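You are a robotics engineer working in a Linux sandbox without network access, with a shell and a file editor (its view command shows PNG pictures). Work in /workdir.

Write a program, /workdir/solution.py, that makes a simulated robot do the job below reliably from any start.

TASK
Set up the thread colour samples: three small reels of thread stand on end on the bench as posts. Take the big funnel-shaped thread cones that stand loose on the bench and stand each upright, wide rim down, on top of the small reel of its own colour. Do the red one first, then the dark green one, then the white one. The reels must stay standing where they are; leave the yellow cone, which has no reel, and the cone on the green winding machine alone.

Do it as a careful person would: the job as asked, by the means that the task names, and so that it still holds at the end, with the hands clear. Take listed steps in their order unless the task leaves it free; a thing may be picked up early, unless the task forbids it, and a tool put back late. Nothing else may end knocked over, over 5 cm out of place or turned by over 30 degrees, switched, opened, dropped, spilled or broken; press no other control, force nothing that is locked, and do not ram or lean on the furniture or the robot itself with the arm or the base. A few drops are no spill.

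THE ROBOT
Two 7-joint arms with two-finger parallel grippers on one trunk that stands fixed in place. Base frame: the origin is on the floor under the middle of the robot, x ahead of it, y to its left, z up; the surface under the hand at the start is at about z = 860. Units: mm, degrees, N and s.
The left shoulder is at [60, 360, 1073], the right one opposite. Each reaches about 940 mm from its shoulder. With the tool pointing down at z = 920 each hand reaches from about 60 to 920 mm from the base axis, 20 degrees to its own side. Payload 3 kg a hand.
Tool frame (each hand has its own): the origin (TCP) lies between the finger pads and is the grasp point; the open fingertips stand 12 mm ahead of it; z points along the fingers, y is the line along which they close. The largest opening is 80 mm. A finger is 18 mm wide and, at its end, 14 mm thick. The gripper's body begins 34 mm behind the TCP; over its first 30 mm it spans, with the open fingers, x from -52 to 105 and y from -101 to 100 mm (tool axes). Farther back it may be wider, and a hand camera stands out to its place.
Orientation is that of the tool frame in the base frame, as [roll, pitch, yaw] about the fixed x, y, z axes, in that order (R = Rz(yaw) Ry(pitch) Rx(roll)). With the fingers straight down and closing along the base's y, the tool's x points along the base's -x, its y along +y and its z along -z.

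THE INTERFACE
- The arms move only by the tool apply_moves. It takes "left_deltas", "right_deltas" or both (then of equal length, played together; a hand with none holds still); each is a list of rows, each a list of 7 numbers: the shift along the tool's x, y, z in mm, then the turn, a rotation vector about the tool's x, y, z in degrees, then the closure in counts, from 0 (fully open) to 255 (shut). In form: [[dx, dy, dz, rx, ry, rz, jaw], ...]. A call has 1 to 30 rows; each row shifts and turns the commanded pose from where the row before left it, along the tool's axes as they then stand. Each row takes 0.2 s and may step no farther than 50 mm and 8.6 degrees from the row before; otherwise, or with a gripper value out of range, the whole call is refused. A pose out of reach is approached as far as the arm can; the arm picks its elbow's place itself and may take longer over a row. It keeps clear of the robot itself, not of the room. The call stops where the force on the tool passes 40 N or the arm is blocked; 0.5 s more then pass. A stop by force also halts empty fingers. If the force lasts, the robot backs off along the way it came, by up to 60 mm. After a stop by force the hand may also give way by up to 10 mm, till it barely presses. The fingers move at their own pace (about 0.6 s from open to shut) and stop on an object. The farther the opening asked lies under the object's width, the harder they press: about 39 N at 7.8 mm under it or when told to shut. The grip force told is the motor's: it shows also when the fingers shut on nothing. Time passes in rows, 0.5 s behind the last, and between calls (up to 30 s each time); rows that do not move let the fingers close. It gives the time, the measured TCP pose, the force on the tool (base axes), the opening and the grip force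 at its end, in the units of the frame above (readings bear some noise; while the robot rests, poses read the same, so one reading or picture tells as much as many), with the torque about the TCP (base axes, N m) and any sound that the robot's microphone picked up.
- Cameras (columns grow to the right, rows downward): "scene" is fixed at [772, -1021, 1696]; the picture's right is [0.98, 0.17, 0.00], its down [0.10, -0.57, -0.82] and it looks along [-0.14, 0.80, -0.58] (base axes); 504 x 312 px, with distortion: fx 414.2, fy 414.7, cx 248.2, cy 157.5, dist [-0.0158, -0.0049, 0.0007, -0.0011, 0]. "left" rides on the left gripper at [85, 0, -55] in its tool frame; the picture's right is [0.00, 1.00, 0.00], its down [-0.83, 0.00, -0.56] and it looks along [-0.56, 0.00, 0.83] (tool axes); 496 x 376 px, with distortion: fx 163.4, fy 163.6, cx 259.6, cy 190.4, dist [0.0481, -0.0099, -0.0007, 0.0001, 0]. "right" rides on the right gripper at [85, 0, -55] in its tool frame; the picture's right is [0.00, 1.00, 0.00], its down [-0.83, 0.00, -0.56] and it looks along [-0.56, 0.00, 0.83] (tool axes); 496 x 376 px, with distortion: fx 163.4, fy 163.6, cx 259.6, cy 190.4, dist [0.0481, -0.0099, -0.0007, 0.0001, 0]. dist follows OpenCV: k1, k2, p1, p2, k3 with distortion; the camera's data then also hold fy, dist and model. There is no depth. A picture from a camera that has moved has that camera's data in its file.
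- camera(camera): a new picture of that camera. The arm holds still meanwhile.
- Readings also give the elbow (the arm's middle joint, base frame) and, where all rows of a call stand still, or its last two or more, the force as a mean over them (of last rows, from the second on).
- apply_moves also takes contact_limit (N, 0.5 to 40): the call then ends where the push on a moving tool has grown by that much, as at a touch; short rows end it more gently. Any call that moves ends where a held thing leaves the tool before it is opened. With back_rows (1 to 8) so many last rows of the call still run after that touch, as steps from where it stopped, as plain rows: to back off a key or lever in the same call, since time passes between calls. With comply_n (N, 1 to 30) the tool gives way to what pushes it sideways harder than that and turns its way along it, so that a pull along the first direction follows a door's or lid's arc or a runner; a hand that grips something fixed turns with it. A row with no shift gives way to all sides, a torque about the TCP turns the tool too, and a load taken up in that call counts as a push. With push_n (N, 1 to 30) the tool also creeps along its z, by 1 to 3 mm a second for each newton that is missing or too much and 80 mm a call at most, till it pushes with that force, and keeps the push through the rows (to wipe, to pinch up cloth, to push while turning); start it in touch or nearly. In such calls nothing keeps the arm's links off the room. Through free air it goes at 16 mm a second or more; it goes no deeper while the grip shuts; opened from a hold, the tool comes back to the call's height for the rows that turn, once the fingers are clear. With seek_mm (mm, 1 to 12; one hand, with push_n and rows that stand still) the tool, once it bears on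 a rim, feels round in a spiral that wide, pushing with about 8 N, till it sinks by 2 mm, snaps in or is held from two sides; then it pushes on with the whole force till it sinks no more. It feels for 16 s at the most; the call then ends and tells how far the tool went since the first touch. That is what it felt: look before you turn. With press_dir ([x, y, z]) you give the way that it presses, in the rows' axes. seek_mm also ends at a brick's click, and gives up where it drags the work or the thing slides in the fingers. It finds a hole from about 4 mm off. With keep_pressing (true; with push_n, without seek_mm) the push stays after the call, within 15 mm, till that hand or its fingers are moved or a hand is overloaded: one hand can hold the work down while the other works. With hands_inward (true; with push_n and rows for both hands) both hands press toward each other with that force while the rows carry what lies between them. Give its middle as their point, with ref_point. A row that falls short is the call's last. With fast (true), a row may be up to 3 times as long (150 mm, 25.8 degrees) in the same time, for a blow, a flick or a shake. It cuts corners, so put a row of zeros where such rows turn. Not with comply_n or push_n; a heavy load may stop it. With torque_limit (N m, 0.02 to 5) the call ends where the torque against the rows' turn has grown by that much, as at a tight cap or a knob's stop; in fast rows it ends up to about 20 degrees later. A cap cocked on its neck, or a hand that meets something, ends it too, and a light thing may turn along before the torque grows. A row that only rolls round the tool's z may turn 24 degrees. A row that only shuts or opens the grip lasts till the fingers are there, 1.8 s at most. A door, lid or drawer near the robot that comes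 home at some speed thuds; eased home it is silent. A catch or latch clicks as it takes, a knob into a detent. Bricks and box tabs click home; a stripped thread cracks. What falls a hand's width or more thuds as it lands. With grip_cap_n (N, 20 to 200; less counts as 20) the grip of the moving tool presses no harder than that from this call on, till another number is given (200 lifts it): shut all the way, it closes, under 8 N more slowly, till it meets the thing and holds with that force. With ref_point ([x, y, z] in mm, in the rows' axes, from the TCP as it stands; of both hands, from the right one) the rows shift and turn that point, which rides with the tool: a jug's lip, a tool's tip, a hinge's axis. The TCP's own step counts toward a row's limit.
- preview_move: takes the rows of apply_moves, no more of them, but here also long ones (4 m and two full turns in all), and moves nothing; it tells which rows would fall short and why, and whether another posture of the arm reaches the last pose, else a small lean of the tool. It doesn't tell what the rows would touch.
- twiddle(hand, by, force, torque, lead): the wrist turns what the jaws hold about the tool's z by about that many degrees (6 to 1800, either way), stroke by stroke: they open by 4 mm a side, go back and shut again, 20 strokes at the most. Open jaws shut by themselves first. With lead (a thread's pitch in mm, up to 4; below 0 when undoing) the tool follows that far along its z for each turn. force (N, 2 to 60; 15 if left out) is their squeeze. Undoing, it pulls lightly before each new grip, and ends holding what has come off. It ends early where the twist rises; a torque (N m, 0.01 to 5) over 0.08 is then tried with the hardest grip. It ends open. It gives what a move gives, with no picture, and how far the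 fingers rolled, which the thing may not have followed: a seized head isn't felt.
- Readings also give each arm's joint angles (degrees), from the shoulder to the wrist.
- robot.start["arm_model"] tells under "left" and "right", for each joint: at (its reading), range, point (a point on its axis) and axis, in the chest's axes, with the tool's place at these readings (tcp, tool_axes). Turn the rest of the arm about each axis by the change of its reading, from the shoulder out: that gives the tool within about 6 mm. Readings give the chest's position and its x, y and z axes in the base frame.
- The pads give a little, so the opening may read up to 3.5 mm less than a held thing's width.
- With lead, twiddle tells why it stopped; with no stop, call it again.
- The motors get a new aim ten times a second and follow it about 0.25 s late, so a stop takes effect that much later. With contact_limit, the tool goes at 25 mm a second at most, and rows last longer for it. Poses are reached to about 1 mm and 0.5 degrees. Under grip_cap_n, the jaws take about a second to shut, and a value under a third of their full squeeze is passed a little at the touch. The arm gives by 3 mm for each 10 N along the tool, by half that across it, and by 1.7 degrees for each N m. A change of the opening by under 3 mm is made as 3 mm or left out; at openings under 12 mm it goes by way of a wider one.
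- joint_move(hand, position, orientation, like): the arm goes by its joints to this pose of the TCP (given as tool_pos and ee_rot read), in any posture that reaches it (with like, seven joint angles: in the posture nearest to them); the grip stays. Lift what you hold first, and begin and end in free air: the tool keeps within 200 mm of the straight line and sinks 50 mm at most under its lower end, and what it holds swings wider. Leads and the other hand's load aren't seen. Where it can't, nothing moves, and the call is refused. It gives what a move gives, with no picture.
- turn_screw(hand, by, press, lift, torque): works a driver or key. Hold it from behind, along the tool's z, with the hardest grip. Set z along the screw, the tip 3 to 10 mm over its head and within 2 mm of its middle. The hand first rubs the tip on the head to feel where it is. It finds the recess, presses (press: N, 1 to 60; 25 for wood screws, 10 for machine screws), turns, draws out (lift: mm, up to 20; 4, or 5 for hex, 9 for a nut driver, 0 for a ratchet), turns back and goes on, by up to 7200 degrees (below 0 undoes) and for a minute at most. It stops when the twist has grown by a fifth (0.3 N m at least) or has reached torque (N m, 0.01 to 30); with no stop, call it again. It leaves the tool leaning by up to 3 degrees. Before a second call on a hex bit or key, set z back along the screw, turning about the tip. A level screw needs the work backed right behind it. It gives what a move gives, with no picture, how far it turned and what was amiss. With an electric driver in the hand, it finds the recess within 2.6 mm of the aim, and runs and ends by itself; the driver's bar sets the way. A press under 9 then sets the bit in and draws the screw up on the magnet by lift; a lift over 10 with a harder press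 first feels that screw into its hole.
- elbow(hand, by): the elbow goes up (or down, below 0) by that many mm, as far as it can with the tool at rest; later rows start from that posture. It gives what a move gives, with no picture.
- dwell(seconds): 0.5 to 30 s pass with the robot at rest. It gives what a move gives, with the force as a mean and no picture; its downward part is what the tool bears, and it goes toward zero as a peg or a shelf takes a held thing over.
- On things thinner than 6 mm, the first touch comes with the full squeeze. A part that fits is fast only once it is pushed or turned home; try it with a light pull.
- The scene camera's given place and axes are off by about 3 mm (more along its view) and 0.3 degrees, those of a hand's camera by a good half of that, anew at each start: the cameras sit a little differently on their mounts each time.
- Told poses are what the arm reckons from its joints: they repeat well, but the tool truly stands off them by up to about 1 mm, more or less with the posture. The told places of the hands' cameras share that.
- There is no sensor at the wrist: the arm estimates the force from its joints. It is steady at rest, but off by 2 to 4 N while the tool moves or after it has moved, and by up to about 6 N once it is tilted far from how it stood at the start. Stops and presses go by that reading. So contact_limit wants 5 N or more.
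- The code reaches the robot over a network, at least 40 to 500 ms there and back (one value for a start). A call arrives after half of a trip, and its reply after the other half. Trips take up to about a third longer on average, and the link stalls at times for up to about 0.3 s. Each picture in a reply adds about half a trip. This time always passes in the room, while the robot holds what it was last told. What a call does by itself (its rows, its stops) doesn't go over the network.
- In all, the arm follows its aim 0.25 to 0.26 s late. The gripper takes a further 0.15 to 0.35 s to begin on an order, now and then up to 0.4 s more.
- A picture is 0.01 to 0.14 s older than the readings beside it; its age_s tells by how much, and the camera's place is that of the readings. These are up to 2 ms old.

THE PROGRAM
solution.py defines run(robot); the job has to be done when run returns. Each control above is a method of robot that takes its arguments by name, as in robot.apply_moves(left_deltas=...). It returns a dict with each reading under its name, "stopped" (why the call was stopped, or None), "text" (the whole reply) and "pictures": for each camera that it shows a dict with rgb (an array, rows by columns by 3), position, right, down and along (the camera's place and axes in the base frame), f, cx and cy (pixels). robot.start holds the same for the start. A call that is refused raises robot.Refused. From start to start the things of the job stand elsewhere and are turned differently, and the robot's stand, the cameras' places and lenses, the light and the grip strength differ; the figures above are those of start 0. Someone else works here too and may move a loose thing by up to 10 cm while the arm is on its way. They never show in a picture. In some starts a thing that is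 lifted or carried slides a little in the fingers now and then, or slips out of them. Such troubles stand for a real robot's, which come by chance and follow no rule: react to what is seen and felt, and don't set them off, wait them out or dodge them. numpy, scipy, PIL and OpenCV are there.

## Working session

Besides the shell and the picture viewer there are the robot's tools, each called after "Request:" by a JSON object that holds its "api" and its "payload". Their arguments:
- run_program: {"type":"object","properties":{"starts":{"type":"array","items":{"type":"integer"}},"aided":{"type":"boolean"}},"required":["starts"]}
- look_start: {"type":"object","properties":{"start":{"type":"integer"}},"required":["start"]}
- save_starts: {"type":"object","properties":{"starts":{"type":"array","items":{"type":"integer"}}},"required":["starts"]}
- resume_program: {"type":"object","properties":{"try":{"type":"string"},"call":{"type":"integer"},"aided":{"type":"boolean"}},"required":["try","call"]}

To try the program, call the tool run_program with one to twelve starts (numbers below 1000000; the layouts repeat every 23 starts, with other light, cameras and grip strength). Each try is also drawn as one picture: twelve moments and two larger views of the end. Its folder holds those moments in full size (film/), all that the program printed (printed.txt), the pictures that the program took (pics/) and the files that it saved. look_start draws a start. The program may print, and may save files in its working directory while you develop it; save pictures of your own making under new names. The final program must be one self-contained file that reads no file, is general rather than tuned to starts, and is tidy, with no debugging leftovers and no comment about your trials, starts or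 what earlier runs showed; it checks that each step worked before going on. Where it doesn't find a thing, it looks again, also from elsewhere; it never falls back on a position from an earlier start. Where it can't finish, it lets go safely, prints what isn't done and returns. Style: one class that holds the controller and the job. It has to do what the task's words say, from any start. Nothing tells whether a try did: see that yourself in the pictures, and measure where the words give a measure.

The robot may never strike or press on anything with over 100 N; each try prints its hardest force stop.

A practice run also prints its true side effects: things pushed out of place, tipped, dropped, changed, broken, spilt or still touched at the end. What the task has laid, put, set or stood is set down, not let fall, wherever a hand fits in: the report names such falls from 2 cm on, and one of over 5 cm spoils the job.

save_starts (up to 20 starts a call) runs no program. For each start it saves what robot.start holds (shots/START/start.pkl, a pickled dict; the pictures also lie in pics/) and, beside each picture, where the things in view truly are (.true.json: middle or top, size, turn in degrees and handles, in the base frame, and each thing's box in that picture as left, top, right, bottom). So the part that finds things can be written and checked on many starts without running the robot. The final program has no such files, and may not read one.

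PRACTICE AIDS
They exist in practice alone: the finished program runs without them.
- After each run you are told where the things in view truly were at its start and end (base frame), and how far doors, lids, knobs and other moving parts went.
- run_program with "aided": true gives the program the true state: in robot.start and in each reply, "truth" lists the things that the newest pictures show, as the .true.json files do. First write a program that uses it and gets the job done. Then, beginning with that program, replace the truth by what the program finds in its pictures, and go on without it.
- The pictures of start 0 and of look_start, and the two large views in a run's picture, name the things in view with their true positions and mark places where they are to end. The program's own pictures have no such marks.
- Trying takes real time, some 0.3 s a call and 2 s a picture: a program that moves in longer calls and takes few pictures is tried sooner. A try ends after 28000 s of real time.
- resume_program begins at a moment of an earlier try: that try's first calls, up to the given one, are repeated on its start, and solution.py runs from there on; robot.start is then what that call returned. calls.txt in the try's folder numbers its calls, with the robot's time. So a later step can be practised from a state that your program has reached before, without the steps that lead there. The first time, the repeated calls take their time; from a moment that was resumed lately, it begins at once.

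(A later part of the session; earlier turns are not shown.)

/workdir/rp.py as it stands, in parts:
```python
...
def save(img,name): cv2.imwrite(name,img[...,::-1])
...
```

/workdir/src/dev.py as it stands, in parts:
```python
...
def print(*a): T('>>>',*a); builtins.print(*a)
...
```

View /workdir/chk_ends.png

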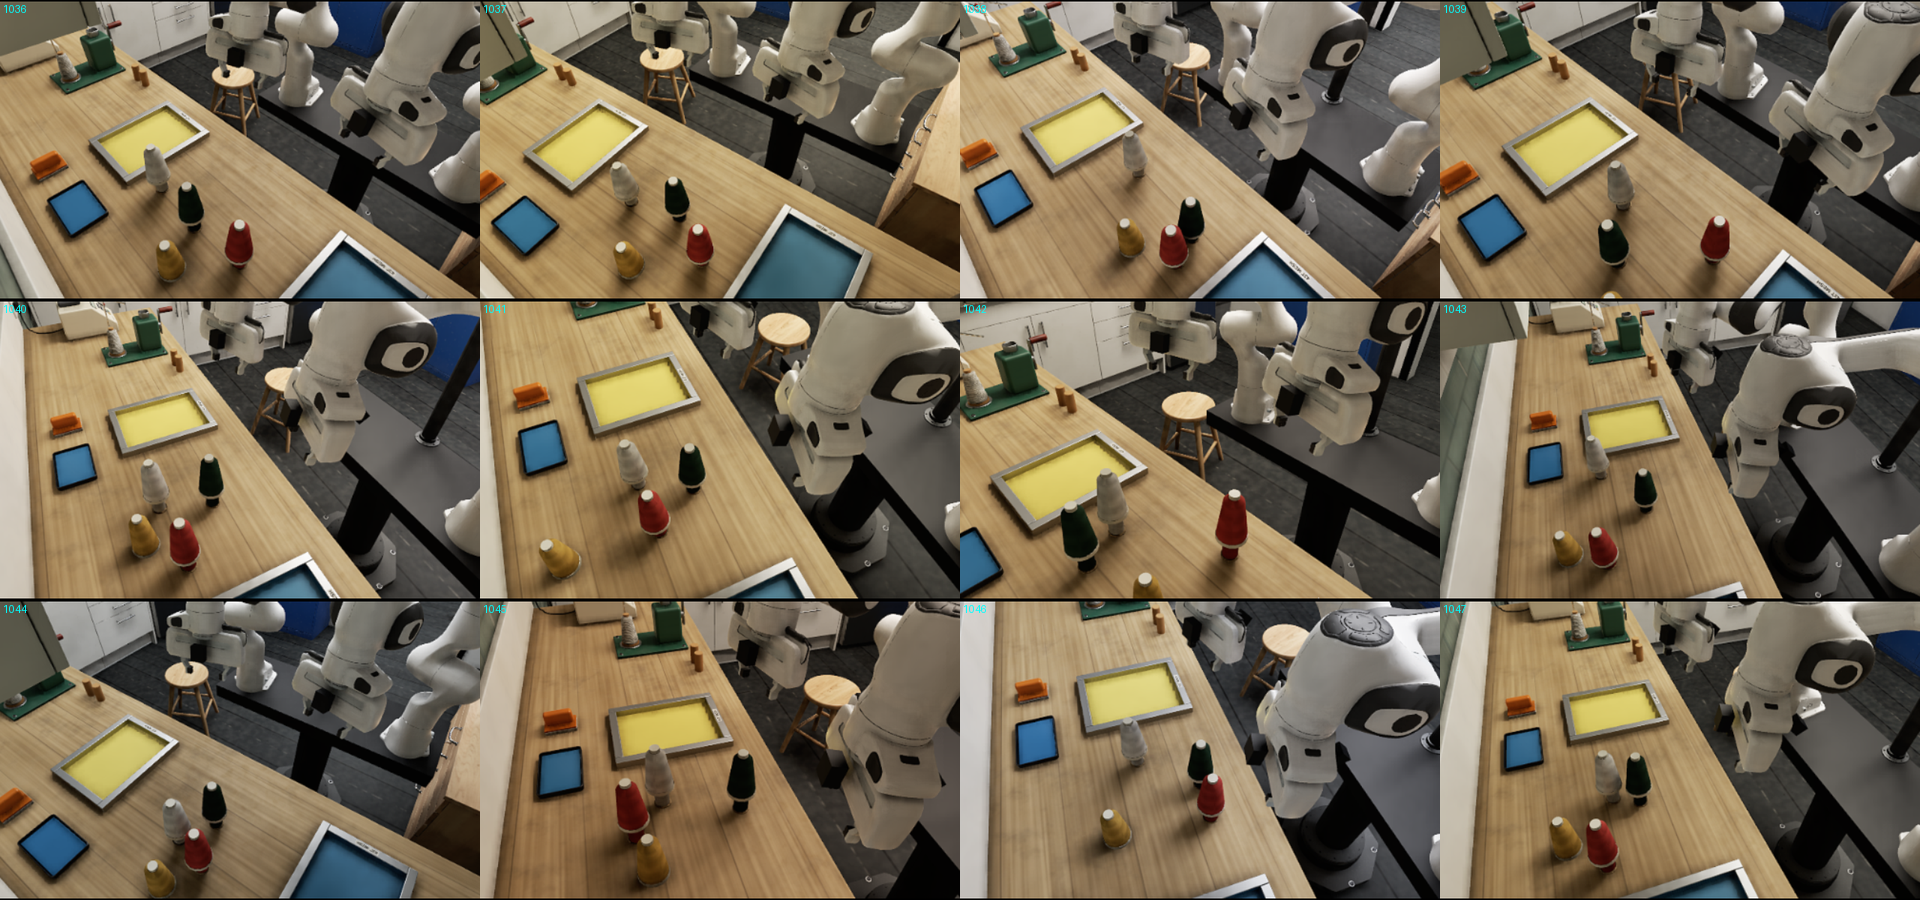

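View /workdir/runs/020_start1044/film.png

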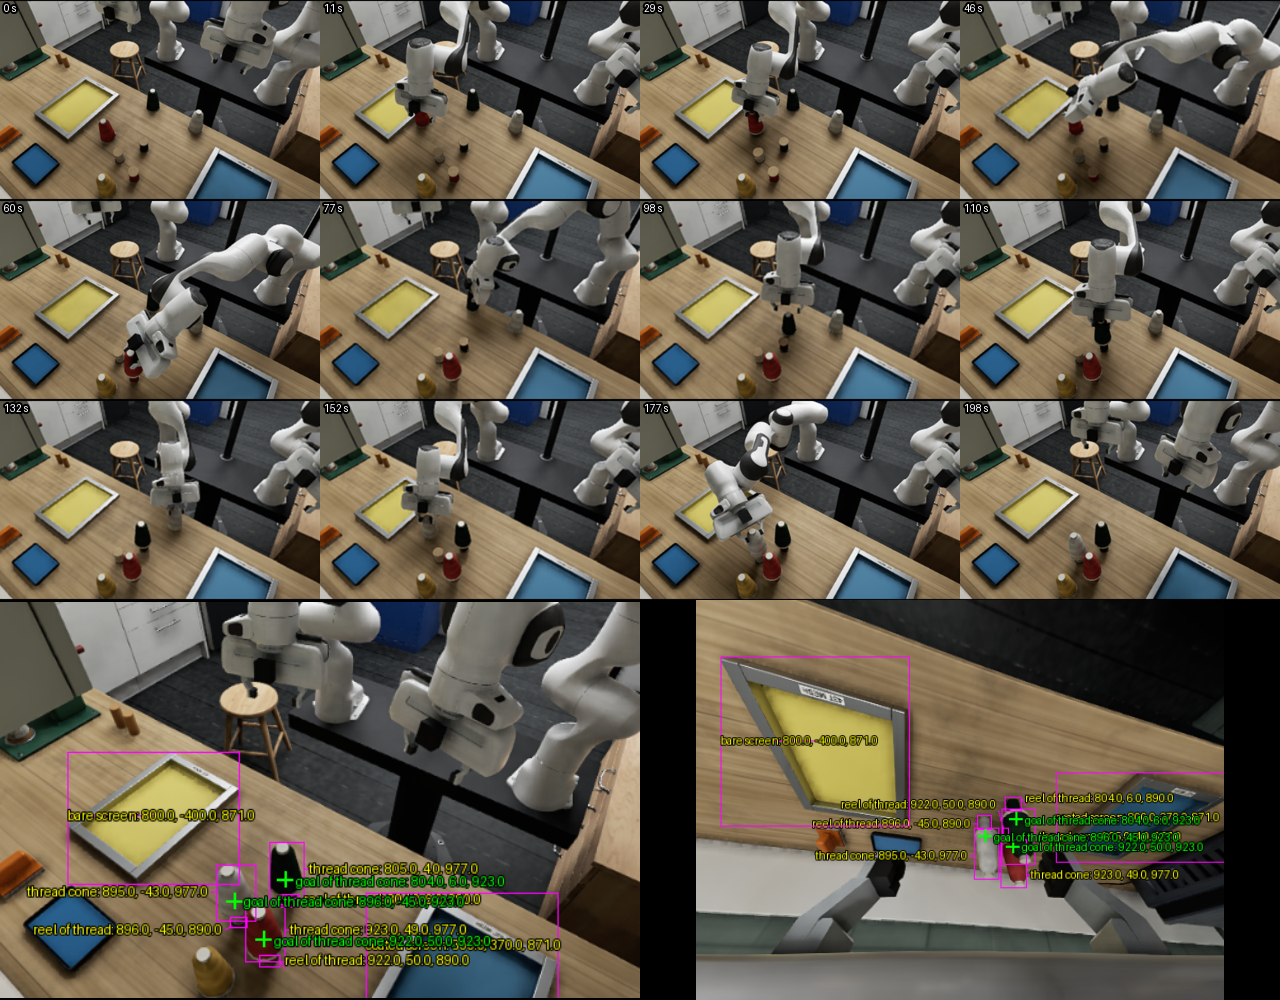

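Request:
{"api": "run_program", "payload": {"starts": [1048,1049,1050,1051,1052,1053,1054,1055,1056,1057,1058,1059]}}

```text
start 1048: the program ran to its end; ended at 110 s after 74 calls; force stops 0; side effects: none; picture: runs/021_start1048/film.png
truly, at the start (base frame, mm): thread cone middle [595.0, -57.0, 917.0], turned -16.0 degrees; reel of thread middle [695.0, 116.0, 890.0], turned -18.0 degrees; thread cone middle [663.0, -168.0, 917.0], turned -4.0 degrees; reel of thread middle [720.0, -73.0, 890.0], turned 106.0 degrees; thread cone middle [536.0, 105.0, 917.0], turned -174.0 degrees; reel of thread middle [795.0, -132.0, 890.0], turned -125.0 degrees; coated screen middle [750.0, 370.0, 871.0], turned -90.0 degrees; bare screen middle [750.0, -400.0, 871.0], turned -90.0 degrees
truly, at the end (base frame, mm): thread cone middle [694.0, 116.0, 977.0], turned -15.0 degrees; reel of thread middle [695.0, 116.0, 890.0], turned -18.0 degrees; thread cone middle [719.0, -73.0, 977.0], turned -1.0 degrees; reel of thread middle [720.0, -73.0, 890.0], turned 106.0 degrees; thread cone middle [796.0, -133.0, 977.0], turned 139.0 degrees; reel of thread middle [795.0, -132.0, 890.0], turned -125.0 degrees; coated screen middle [750.0, 370.0, 871.0], turned -90.0 degrees; bare screen middle [750.0, -400.0, 871.0], turned -90.0 degrees
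All three cones stand on their reels.

start 1049: the program ran to its end; ended at 146 s after 106 calls; force stops 0; side effects: none; picture: runs/021_start1049/film.png
truly, at the start (base frame, mm): thread cone middle [589.0, -151.0, 917.0], turned 106.0 degrees; reel of thread middle [791.0, 155.0, 890.0], turned -21.0 degrees; thread cone middle [696.0, -176.0, 917.0], turned 96.0 degrees; reel of thread middle [583.0, 60.0, 890.0], turned -12.0 degrees; thread cone middle [707.0, 136.0, 917.0], turned 22.0 degrees; reel of thread middle [897.0, 32.0, 890.0], turned -58.0 degrees; coated screen middle [750.0, 370.0, 871.0], turned -90.0 degrees; bare screen middle [750.0, -400.0, 871.0], turned -90.0 degrees; thread cone middle [960.0, 118.0, 917.0], turned 180.0 degrees
truly, at the end (base frame, mm): thread cone middle [792.0, 154.0, 977.0], turned 114.0 degrees; reel of thread middle [791.0, 155.0, 890.0], turned -21.0 degrees; thread cone middle [582.0, 60.0, 977.0], turned 93.0 degrees; reel of thread middle [583.0, 60.0, 890.0], turned -12.0 degrees; thread cone middle [900.0, 30.0, 977.0], turned 42.0 degrees; reel of thread middle [897.0, 32.0, 890.0], turned -59.0 degrees; coated screen middle [750.0, 370.0, 871.0], turned -90.0 degrees; bare screen middle [750.0, -400.0, 871.0], turned -90.0 degrees; thread cone middle [960.0, 118.0, 917.0], turned 180.0 degrees
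The red cone: the cone slid too far in the fingers.
The green cone: the cone slid too far in the fingers.
All three cones stand on their reels.

start 1050: the program ran to its end; ended at 119 s after 70 calls; force stops 0; side effects: none; picture: runs/021_start1050/film.png
truly, at the start (base frame, mm): thread cone middle [783.0, -130.0, 917.0], turned -106.0 degrees; reel of thread middle [785.0, 62.0, 890.0], turned 65.0 degrees; thread cone middle [666.0, -191.0, 917.0], turned 166.0 degrees; reel of thread middle [698.0, 29.0, 890.0], turned 64.0 degrees; thread cone middle [658.0, 108.0, 917.0], turned -77.0 degrees; reel of thread middle [897.0, -165.0, 890.0], turned -142.0 degrees; coated screen middle [800.0, 320.0, 871.0], turned -90.0 degrees
truly, at the end (base frame, mm): thread cone middle [788.0, 64.0, 977.0], turned -69.0 degrees; reel of thread middle [785.0, 62.0, 890.0], turned 65.0 degrees; thread cone middle [699.0, 28.0, 977.0], turned -178.0 degrees; reel of thread middle [698.0, 29.0, 890.0], turned 64.0 degrees; thread cone middle [901.0, -164.0, 977.0], turned -48.0 degrees; reel of thread middle [897.0, -165.0, 890.0], turned -142.0 degrees; coated screen middle [800.0, 320.0, 871.0], turned -90.0 degrees
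All three cones stand on their reels.

start 1051: the program ran to its end; ended at 221 s after 193 calls; force stops 0; side effects: thread cone tipped; green thread tipped; green thread was pushed out of place; thread cone was dropped, not set down; picture: runs/021_start1051/film.png
truly, at the start (base frame, mm): thread cone middle [821.0, 116.0, 917.0], turned -141.0 degrees; reel of thread middle [885.0, 14.0, 890.0], turned -139.0 degrees; thread cone middle [610.0, -141.0, 917.0], turned -3.0 degrees; reel of thread middle [626.0, -42.0, 890.0], turned 143.0 degrees; thread cone middle [678.0, 159.0, 917.0], turned 135.0 degrees; reel of thread middle [693.0, -98.0, 890.0], turned 96.0 degrees; bare screen middle [800.0, -350.0, 871.0], turned -90.0 degrees
truly, at the end (base frame, mm): thread cone middle [884.0, 13.0, 977.0], turned -170.0 degrees; reel of thread middle [885.0, 14.0, 890.0], turned -139.0 degrees; thread cone middle [580.0, -1.0, 884.0], turned 22.0 degrees; reel of thread middle [639.0, 17.0, 880.0], turned -177.0 degrees; thread cone middle [678.0, 159.0, 917.0], turned 135.0 degrees; reel of thread middle [693.0, -98.0, 890.0], turned 96.0 degrees; bare screen middle [800.0, -350.0, 871.0], turned -90.0 degrees; coated screen middle [800.0, 420.0, 871.0], turned -90.0 degrees
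The red cone: the cone slid too far in the fingers.
The green cone: the cone slipped out of the fingers.
The green cone: cannot find the green reel.
The green cone: cannot find the green reel.
The green cone: cannot find the green reel.
The green cone: cannot find the green reel.
Not done: the green cone, the white cone.

start 1052: the program ran to its end; ended at 102 s after 70 calls; force stops 0; side effects: none; picture: runs/021_start1052/film.png
truly, at the start (base frame, mm): thread cone middle [779.0, 107.0, 917.0], turned 134.0 degrees; reel of thread middle [879.0, 42.0, 890.0], turned 1.0 degrees; thread cone middle [625.0, -159.0, 917.0], turned -119.0 degrees; reel of thread middle [846.0, -143.0, 890.0], turned -30.0 degrees; thread cone middle [629.0, 73.0, 917.0], turned 58.0 degrees; reel of thread middle [897.0, -220.0, 890.0], turned -117.0 degrees; coated screen middle [750.0, 320.0, 871.0], turned -90.0 degrees; bare screen middle [750.0, -450.0, 871.0], turned -90.0 degrees
truly, at the end (base frame, mm): thread cone middle [878.0, 42.0, 977.0], turned 132.0 degrees; reel of thread middle [879.0, 42.0, 890.0], turned 1.0 degrees; thread cone middle [845.0, -143.0, 977.0], turned -117.0 degrees; reel of thread middle [846.0, -143.0, 890.0], turned -30.0 degrees; thread cone middle [897.0, -217.0, 977.0], turned 82.0 degrees; reel of thread middle [897.0, -220.0, 890.0], turned -117.0 degrees; coated screen middle [750.0, 320.0, 871.0], turned -90.0 degrees; bare screen middle [750.0, -450.0, 871.0], turned -90.0 degrees
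truly, parts that move: exposure unit power switch slides from 0 (shut) to 16 (open) mm: -0 at the start, -0 to -0 on the way, -0 at the end
All three cones stand on their reels.

start 1053: the program ran to its end; ended at 104 s after 75 calls; force stops 0; side effects: none; picture: runs/021_start1053/film.png
truly, at the start (base frame, mm): thread cone middle [911.0, 56.0, 917.0], turned -175.0 degrees; reel of thread middle [955.0, 144.0, 890.0], turned -8.0 degrees; thread cone middle [678.0, -155.0, 917.0], turned 32.0 degrees; reel of thread middle [905.0, -49.0, 890.0], turned -109.0 degrees; thread cone middle [795.0, 150.0, 917.0], turned -39.0 degrees; reel of thread middle [817.0, -92.0, 890.0], turned 105.0 degrees; bare screen middle [800.0, -400.0, 871.0], turned -90.0 degrees; coated screen middle [800.0, 370.0, 871.0], turned -90.0 degrees
truly, at the end (base frame, mm): thread cone middle [956.0, 144.0, 977.0], turned 159.0 degrees; reel of thread middle [955.0, 144.0, 890.0], turned -8.0 degrees; thread cone middle [905.0, -50.0, 977.0], turned 40.0 degrees; reel of thread middle [905.0, -49.0, 890.0], turned -108.0 degrees; thread cone middle [819.0, -93.0, 977.0], turned -42.0 degrees; reel of thread middle [817.0, -92.0, 890.0], turned 105.0 degrees; coated screen middle [800.0, 370.0, 871.0], turned -90.0 degrees; bare screen middle [800.0, -400.0, 871.0], turned -90.0 degrees
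All three cones stand on their reels.

start 1054: the program ran to its end; ended at 107 s after 70 calls; force stops 0; side effects: none; picture: runs/021_start1054/film.png
truly, at the start (base frame, mm): thread cone middle [766.0, 67.0, 917.0], turned 13.0 degrees; reel of thread middle [861.0, 125.0, 890.0], turned 58.0 degrees; thread cone middle [664.0, -172.0, 917.0], turned -134.0 degrees; reel of thread middle [856.0, -25.0, 890.0], turned 66.0 degrees; thread cone middle [607.0, 43.0, 917.0], turned 46.0 degrees; reel of thread middle [821.0, -152.0, 890.0], turned -149.0 degrees; bare screen middle [800.0, -400.0, 871.0], turned -90.0 degrees; coated screen middle [800.0, 370.0, 871.0], turned -90.0 degrees
truly, at the end (base frame, mm): thread cone middle [864.0, 123.0, 977.0], turned 14.0 degrees; reel of thread middle [861.0, 125.0, 890.0], turned 58.0 degrees; thread cone middle [856.0, -26.0, 977.0], turned -134.0 degrees; reel of thread middle [856.0, -25.0, 890.0], turned 67.0 degrees; thread cone middle [822.0, -152.0, 977.0], turned 45.0 degrees; reel of thread middle [821.0, -152.0, 890.0], turned -149.0 degrees; coated screen middle [800.0, 370.0, 871.0], turned -90.0 degrees; bare screen middle [800.0, -400.0, 871.0], turned -90.0 degrees
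truly, parts that move: exposure unit power switch slides from 0 (shut) to 16 (open) mm: -0 at the start, -0 to -0 on the way, -0 at the end
All three cones stand on their reels.

start 1055: the program ran to its end; ended at 112 s after 71 calls; force stops 0; side effects: none; picture: runs/021_start1055/film.png
truly, at the start (base frame, mm): thread cone middle [648.0, -65.0, 917.0], turned 50.0 degrees; reel of thread middle [747.0, 126.0, 890.0], turned -49.0 degrees; thread cone middle [595.0, -167.0, 917.0], turned 15.0 degrees; reel of thread middle [869.0, -79.0, 890.0], turned 96.0 degrees; thread cone middle [626.0, 157.0, 917.0], turned 156.0 degrees; reel of thread middle [924.0, -166.0, 890.0], turned 5.0 degrees; bare screen middle [750.0, -400.0, 871.0], turned -90.0 degrees; coated screen middle [750.0, 370.0, 871.0], turned -90.0 degrees
truly, at the end (base frame, mm): thread cone middle [750.0, 126.0, 977.0], turned 59.0 degrees; reel of thread middle [747.0, 126.0, 890.0], turned -49.0 degrees; thread cone middle [870.0, -79.0, 977.0], turned 18.0 degrees; reel of thread middle [869.0, -79.0, 890.0], turned 96.0 degrees; thread cone middle [926.0, -163.0, 977.0], turned 167.0 degrees; reel of thread middle [924.0, -166.0, 890.0], turned 5.0 degrees; coated screen middle [750.0, 370.0, 871.0], turned -90.0 degrees; bare screen middle [750.0, -400.0, 871.0], turned -90.0 degrees
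truly, parts that move: exposure unit power switch slides from 0 (shut) to 16 (open) mm: -0 at the start, -0 to -0 on the way, -0 at the end
All three cones stand on their reels.

start 1056: the program ran to its end; ended at 128 s after 69 calls; force stops 0; side effects: none; picture: runs/021_start1056/film.png
truly, at the start (base frame, mm): thread cone middle [726.0, -55.0, 917.0], turned -2.0 degrees; reel of thread middle [530.0, 88.0, 890.0], turned -161.0 degrees; thread cone middle [540.0, -140.0, 917.0], turned -112.0 degrees; reel of thread middle [627.0, -121.0, 890.0], turned 67.0 degrees; thread cone middle [615.0, 19.0, 917.0], turned 131.0 degrees; reel of thread middle [863.0, -238.0, 890.0], turned 96.0 degrees
truly, at the end (base frame, mm): thread cone middle [531.0, 90.0, 977.0], turned 3.0 degrees; reel of thread middle [530.0, 88.0, 890.0], turned -161.0 degrees; thread cone middle [627.0, -122.0, 977.0], turned -114.0 degrees; reel of thread middle [627.0, -121.0, 890.0], turned 67.0 degrees; thread cone middle [865.0, -239.0, 977.0], turned 22.0 degrees; reel of thread middle [863.0, -238.0, 890.0], turned 96.0 degrees; coated screen middle [750.0, 320.0, 871.0], turned -90.0 degrees; thread cone middle [849.0, 0.0, 917.0], turned 180.0 degrees; bare screen middle [750.0, -450.0, 871.0], turned -90.0 degrees
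truly, parts that move: exposure unit power switch slides from 0 (shut) to 16 (open) mm: -0 at the start, -0 to -0 on the way, -0 at the end
All three cones stand on their reels.

start 1057: the program ran to its end; ended at 128 s after 70 calls; force stops 0; side effects: none; picture: runs/021_start1057/film.png
truly, at the start (base frame, mm): thread cone middle [586.0, 115.0, 917.0], turned -60.0 degrees; reel of thread middle [888.0, 133.0, 890.0], turned -144.0 degrees; thread cone middle [535.0, -149.0, 917.0], turned 109.0 degrees; reel of thread middle [855.0, 15.0, 890.0], turned -51.0 degrees; thread cone middle [771.0, 87.0, 917.0], turned -81.0 degrees; reel of thread middle [805.0, -115.0, 890.0], turned -158.0 degrees; coated screen middle [750.0, 420.0, 871.0], turned -90.0 degrees
truly, at the end (base frame, mm): thread cone middle [891.0, 131.0, 977.0], turned -56.0 degrees; reel of thread middle [888.0, 133.0, 890.0], turned -144.0 degrees; thread cone middle [856.0, 13.0, 977.0], turned 110.0 degrees; reel of thread middle [855.0, 15.0, 890.0], turned -51.0 degrees; thread cone middle [807.0, -116.0, 977.0], turned -81.0 degrees; reel of thread middle [805.0, -115.0, 890.0], turned -158.0 degrees; bare screen middle [750.0, -350.0, 871.0], turned -90.0 degrees; coated screen middle [750.0, 420.0, 871.0], turned -90.0 degrees
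All three cones stand on their reels.

start 1058: the program ran to its end; ended at 105 s after 68 calls; force stops 0; side effects: none; picture: runs/021_start1058/film.png
truly, at the start (base frame, mm): thread cone middle [674.0, 51.0, 917.0], turned -128.0 degrees; reel of thread middle [855.0, -7.0, 890.0], turned 132.0 degrees; thread cone middle [562.0, -148.0, 917.0], turned 1.0 degrees; reel of thread middle [842.0, -106.0, 890.0], turned 20.0 degrees; thread cone middle [541.0, 91.0, 917.0], turned 81.0 degrees; reel of thread middle [872.0, -235.0, 890.0], turned -166.0 degrees; coated screen middle [750.0, 320.0, 871.0], turned -90.0 degrees; bare screen middle [750.0, -450.0, 871.0], turned -90.0 degrees
truly, at the end (base frame, mm): thread cone middle [853.0, -7.0, 977.0], turned -126.0 degrees; reel of thread middle [855.0, -7.0, 890.0], turned 132.0 degrees; thread cone middle [841.0, -106.0, 977.0], turned 8.0 degrees; reel of thread middle [842.0, -106.0, 890.0], turned 20.0 degrees; thread cone middle [872.0, -234.0, 977.0], turned 75.0 degrees; reel of thread middle [872.0, -235.0, 890.0], turned -166.0 degrees; coated screen middle [750.0, 320.0, 871.0], turned -90.0 degrees; bare screen middle [750.0, -450.0, 871.0], turned -90.0 degrees
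truly, parts that move: exposure unit power switch slides from 0 (shut) to 16 (open) mm: -0 at the start, -0 to -0 on the way, -0 at the end
All three cones stand on their reels.

start 1059: the program ran to its end; ended at 117 s after 70 calls; force stops 0; side effects: none; picture: runs/021_start1059/film.png
truly, at the start (base frame, mm): thread cone middle [733.0, -40.0, 917.0], turned 21.0 degrees; reel of thread middle [833.0, 71.0, 890.0], turned 37.0 degrees; thread cone middle [649.0, -211.0, 917.0], turned -173.0 degrees; reel of thread middle [851.0, -82.0, 890.0], turned -90.0 degrees; thread cone middle [549.0, 40.0, 917.0], turned -69.0 degrees; reel of thread middle [839.0, -248.0, 890.0], turned 102.0 degrees; coated screen middle [750.0, 320.0, 871.0], turned -90.0 degrees
truly, at the end (base frame, mm): thread cone middle [832.0, 71.0, 977.0], turned 19.0 degrees; reel of thread middle [833.0, 71.0, 890.0], turned 36.0 degrees; thread cone middle [851.0, -83.0, 977.0], turned -173.0 degrees; reel of thread middle [851.0, -82.0, 890.0], turned -90.0 degrees; thread cone middle [841.0, -248.0, 977.0], turned -70.0 degrees; reel of thread middle [839.0, -248.0, 890.0], turned 102.0 degrees; coated screen middle [750.0, 320.0, 871.0], turned -90.0 degrees; bare screen middle [750.0, -450.0, 871.0], turned -90.0 degrees
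truly, parts that move: exposure unit power switch slides from 0 (shut) to 16 (open) mm: -0 at the start, -0 to -0 on the way, -0 at the end
All three cones stand on their reels.
```

```bash
cd /workdir; sed -n 36,75p runs/021_start1051/calls.txt | paste - - - - -; cat runs/021_start1051/printed.txt | head; python3 - <<'E'
from PIL import Image, ImageDraw
import glob,json,os
fs=sorted(glob.glob('runs/021_start1051/pics/*.png'))
print([os.path.basename(f)[:-4] for f in fs[:32]])
E
```

```text
36 50.7 s apply_moves	37 53.3 s apply_moves	38 54.9 s apply_moves	39 55.0 s camera	40 56.4 s apply_moves
41 58.0 s apply_moves	42 58.2 s camera	43 61.8 s apply_moves	44 61.9 s camera	45 62.9 s apply_moves
46 65.3 s apply_moves	47 65.4 s camera	48 67.4 s apply_moves	49 68.4 s apply_moves	50 72.1 s apply_moves
51 73.6 s apply_moves	52 75.4 s apply_moves	53 76.8 s apply_moves	54 76.9 s camera	55 77.1 s camera
56 77.3 s camera	57 78.4 s camera	58 78.6 s camera	59 78.8 s camera	60 80.9 s apply_moves
61 83.4 s apply_moves	62 85.7 s joint_move	63 85.8 s camera	64 86.0 s camera	65 86.2 s camera
66 88.3 s apply_moves	67 90.0 s apply_moves	68 90.1 s camera	69 90.3 s camera	70 90.5 s camera
71 93.1 s apply_moves	72 95.2 s apply_moves	73 95.3 s camera	74 95.5 s camera	75 95.7 s camera
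The red cone: the cone slid too far in the fingers.
The green cone: the cone slipped out of the fingers.
The green cone: cannot find the green reel.
The green cone: cannot find the green reel.
The green cone: cannot find the green reel.
The green cone: cannot find the green reel.
Not done: the green cone, the white cone.
['000_left', '000_right', '000_scene', '003_left', '004_right', '005_scene', '009_left', '012_left', '023_left', '024_left', '025_right', '026_scene', '030_right', '033_right', '041_right', '042_scene', '047_right', '050_right', '053_right', '056_right', '065_left', '066_right', '067_scene', '068_left', '069_right', '070_scene', '075_left', '076_right', '077_scene', '080_left', '081_right', '082_scene']
```

View /workdir/runs/021_start1051/film.png

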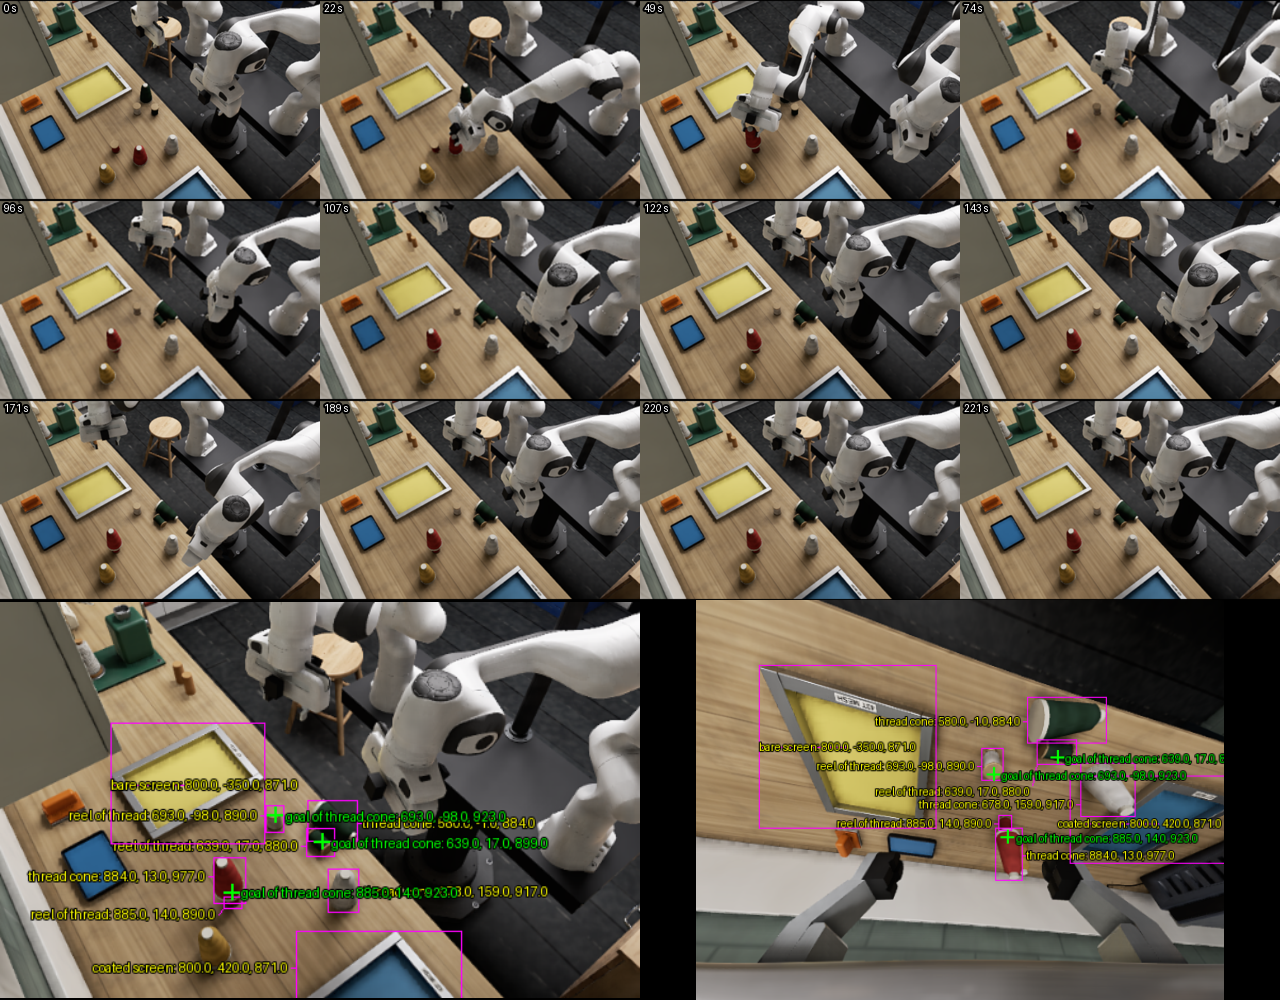

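```bash
cd /workdir; python3 - <<'E'
from PIL import Image, ImageDraw
import glob
out=Image.new('RGB',(400*4,250*3))
for i,r in enumerate(sorted(glob.glob('runs/021_start*'))):
    im=Image.open(sorted(glob.glob(r+'/film/*.png'))[-1]).convert('RGB').resize((400,250),Image.LANCZOS)
    ImageDraw.Draw(im).text((3,3),r[-4:],fill='cyan'); out.paste(im,(400*(i%4),250*(i//4)))
out.save('chk_ends2.png')
E
for r in runs/02[01]_start*; do cmp -s solution.py $r/solution.py || echo differs $r; done; echo checked
grep -c . /dev/null; grep -l "slid too far" runs/02[01]_start*/printed.txt | wc -l; grep -l "slipped out" runs/02[01]_start*/printed.txt; grep -n -E "^import|^from|^class|^def run" solution.py
```

```text
checked
0
6
runs/020_start1044/printed.txt
runs/021_start1051/printed.txt
7:from types import SimpleNamespace as Record
9:import cv2
10:import numpy as np
11:from scipy.spatial.distance import cdist
12:from scipy.spatial.transform import Rotation
650:class ThreadSamples:
1325:def run(robot):
```

View /workdir/chk_ends2.png

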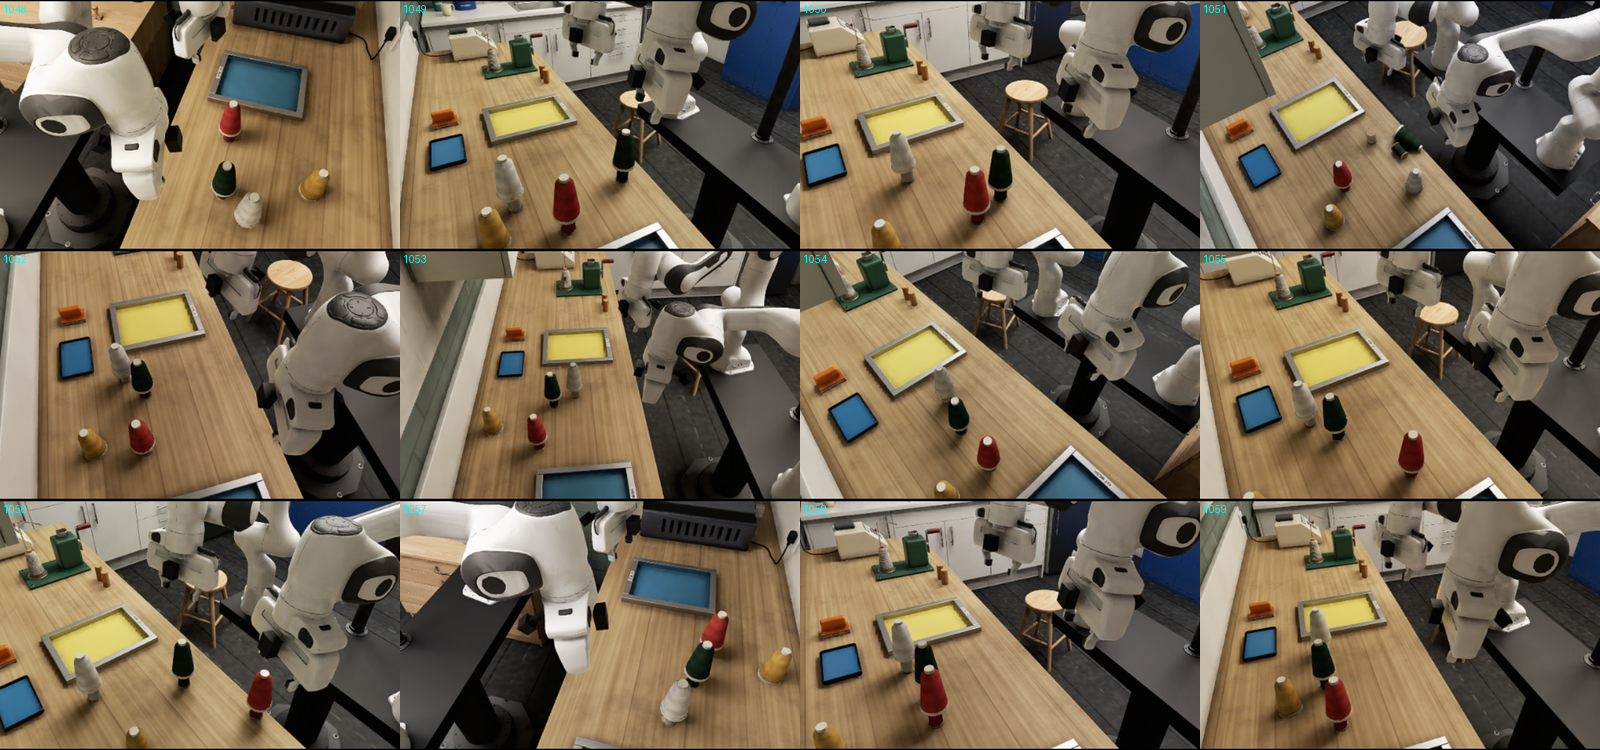

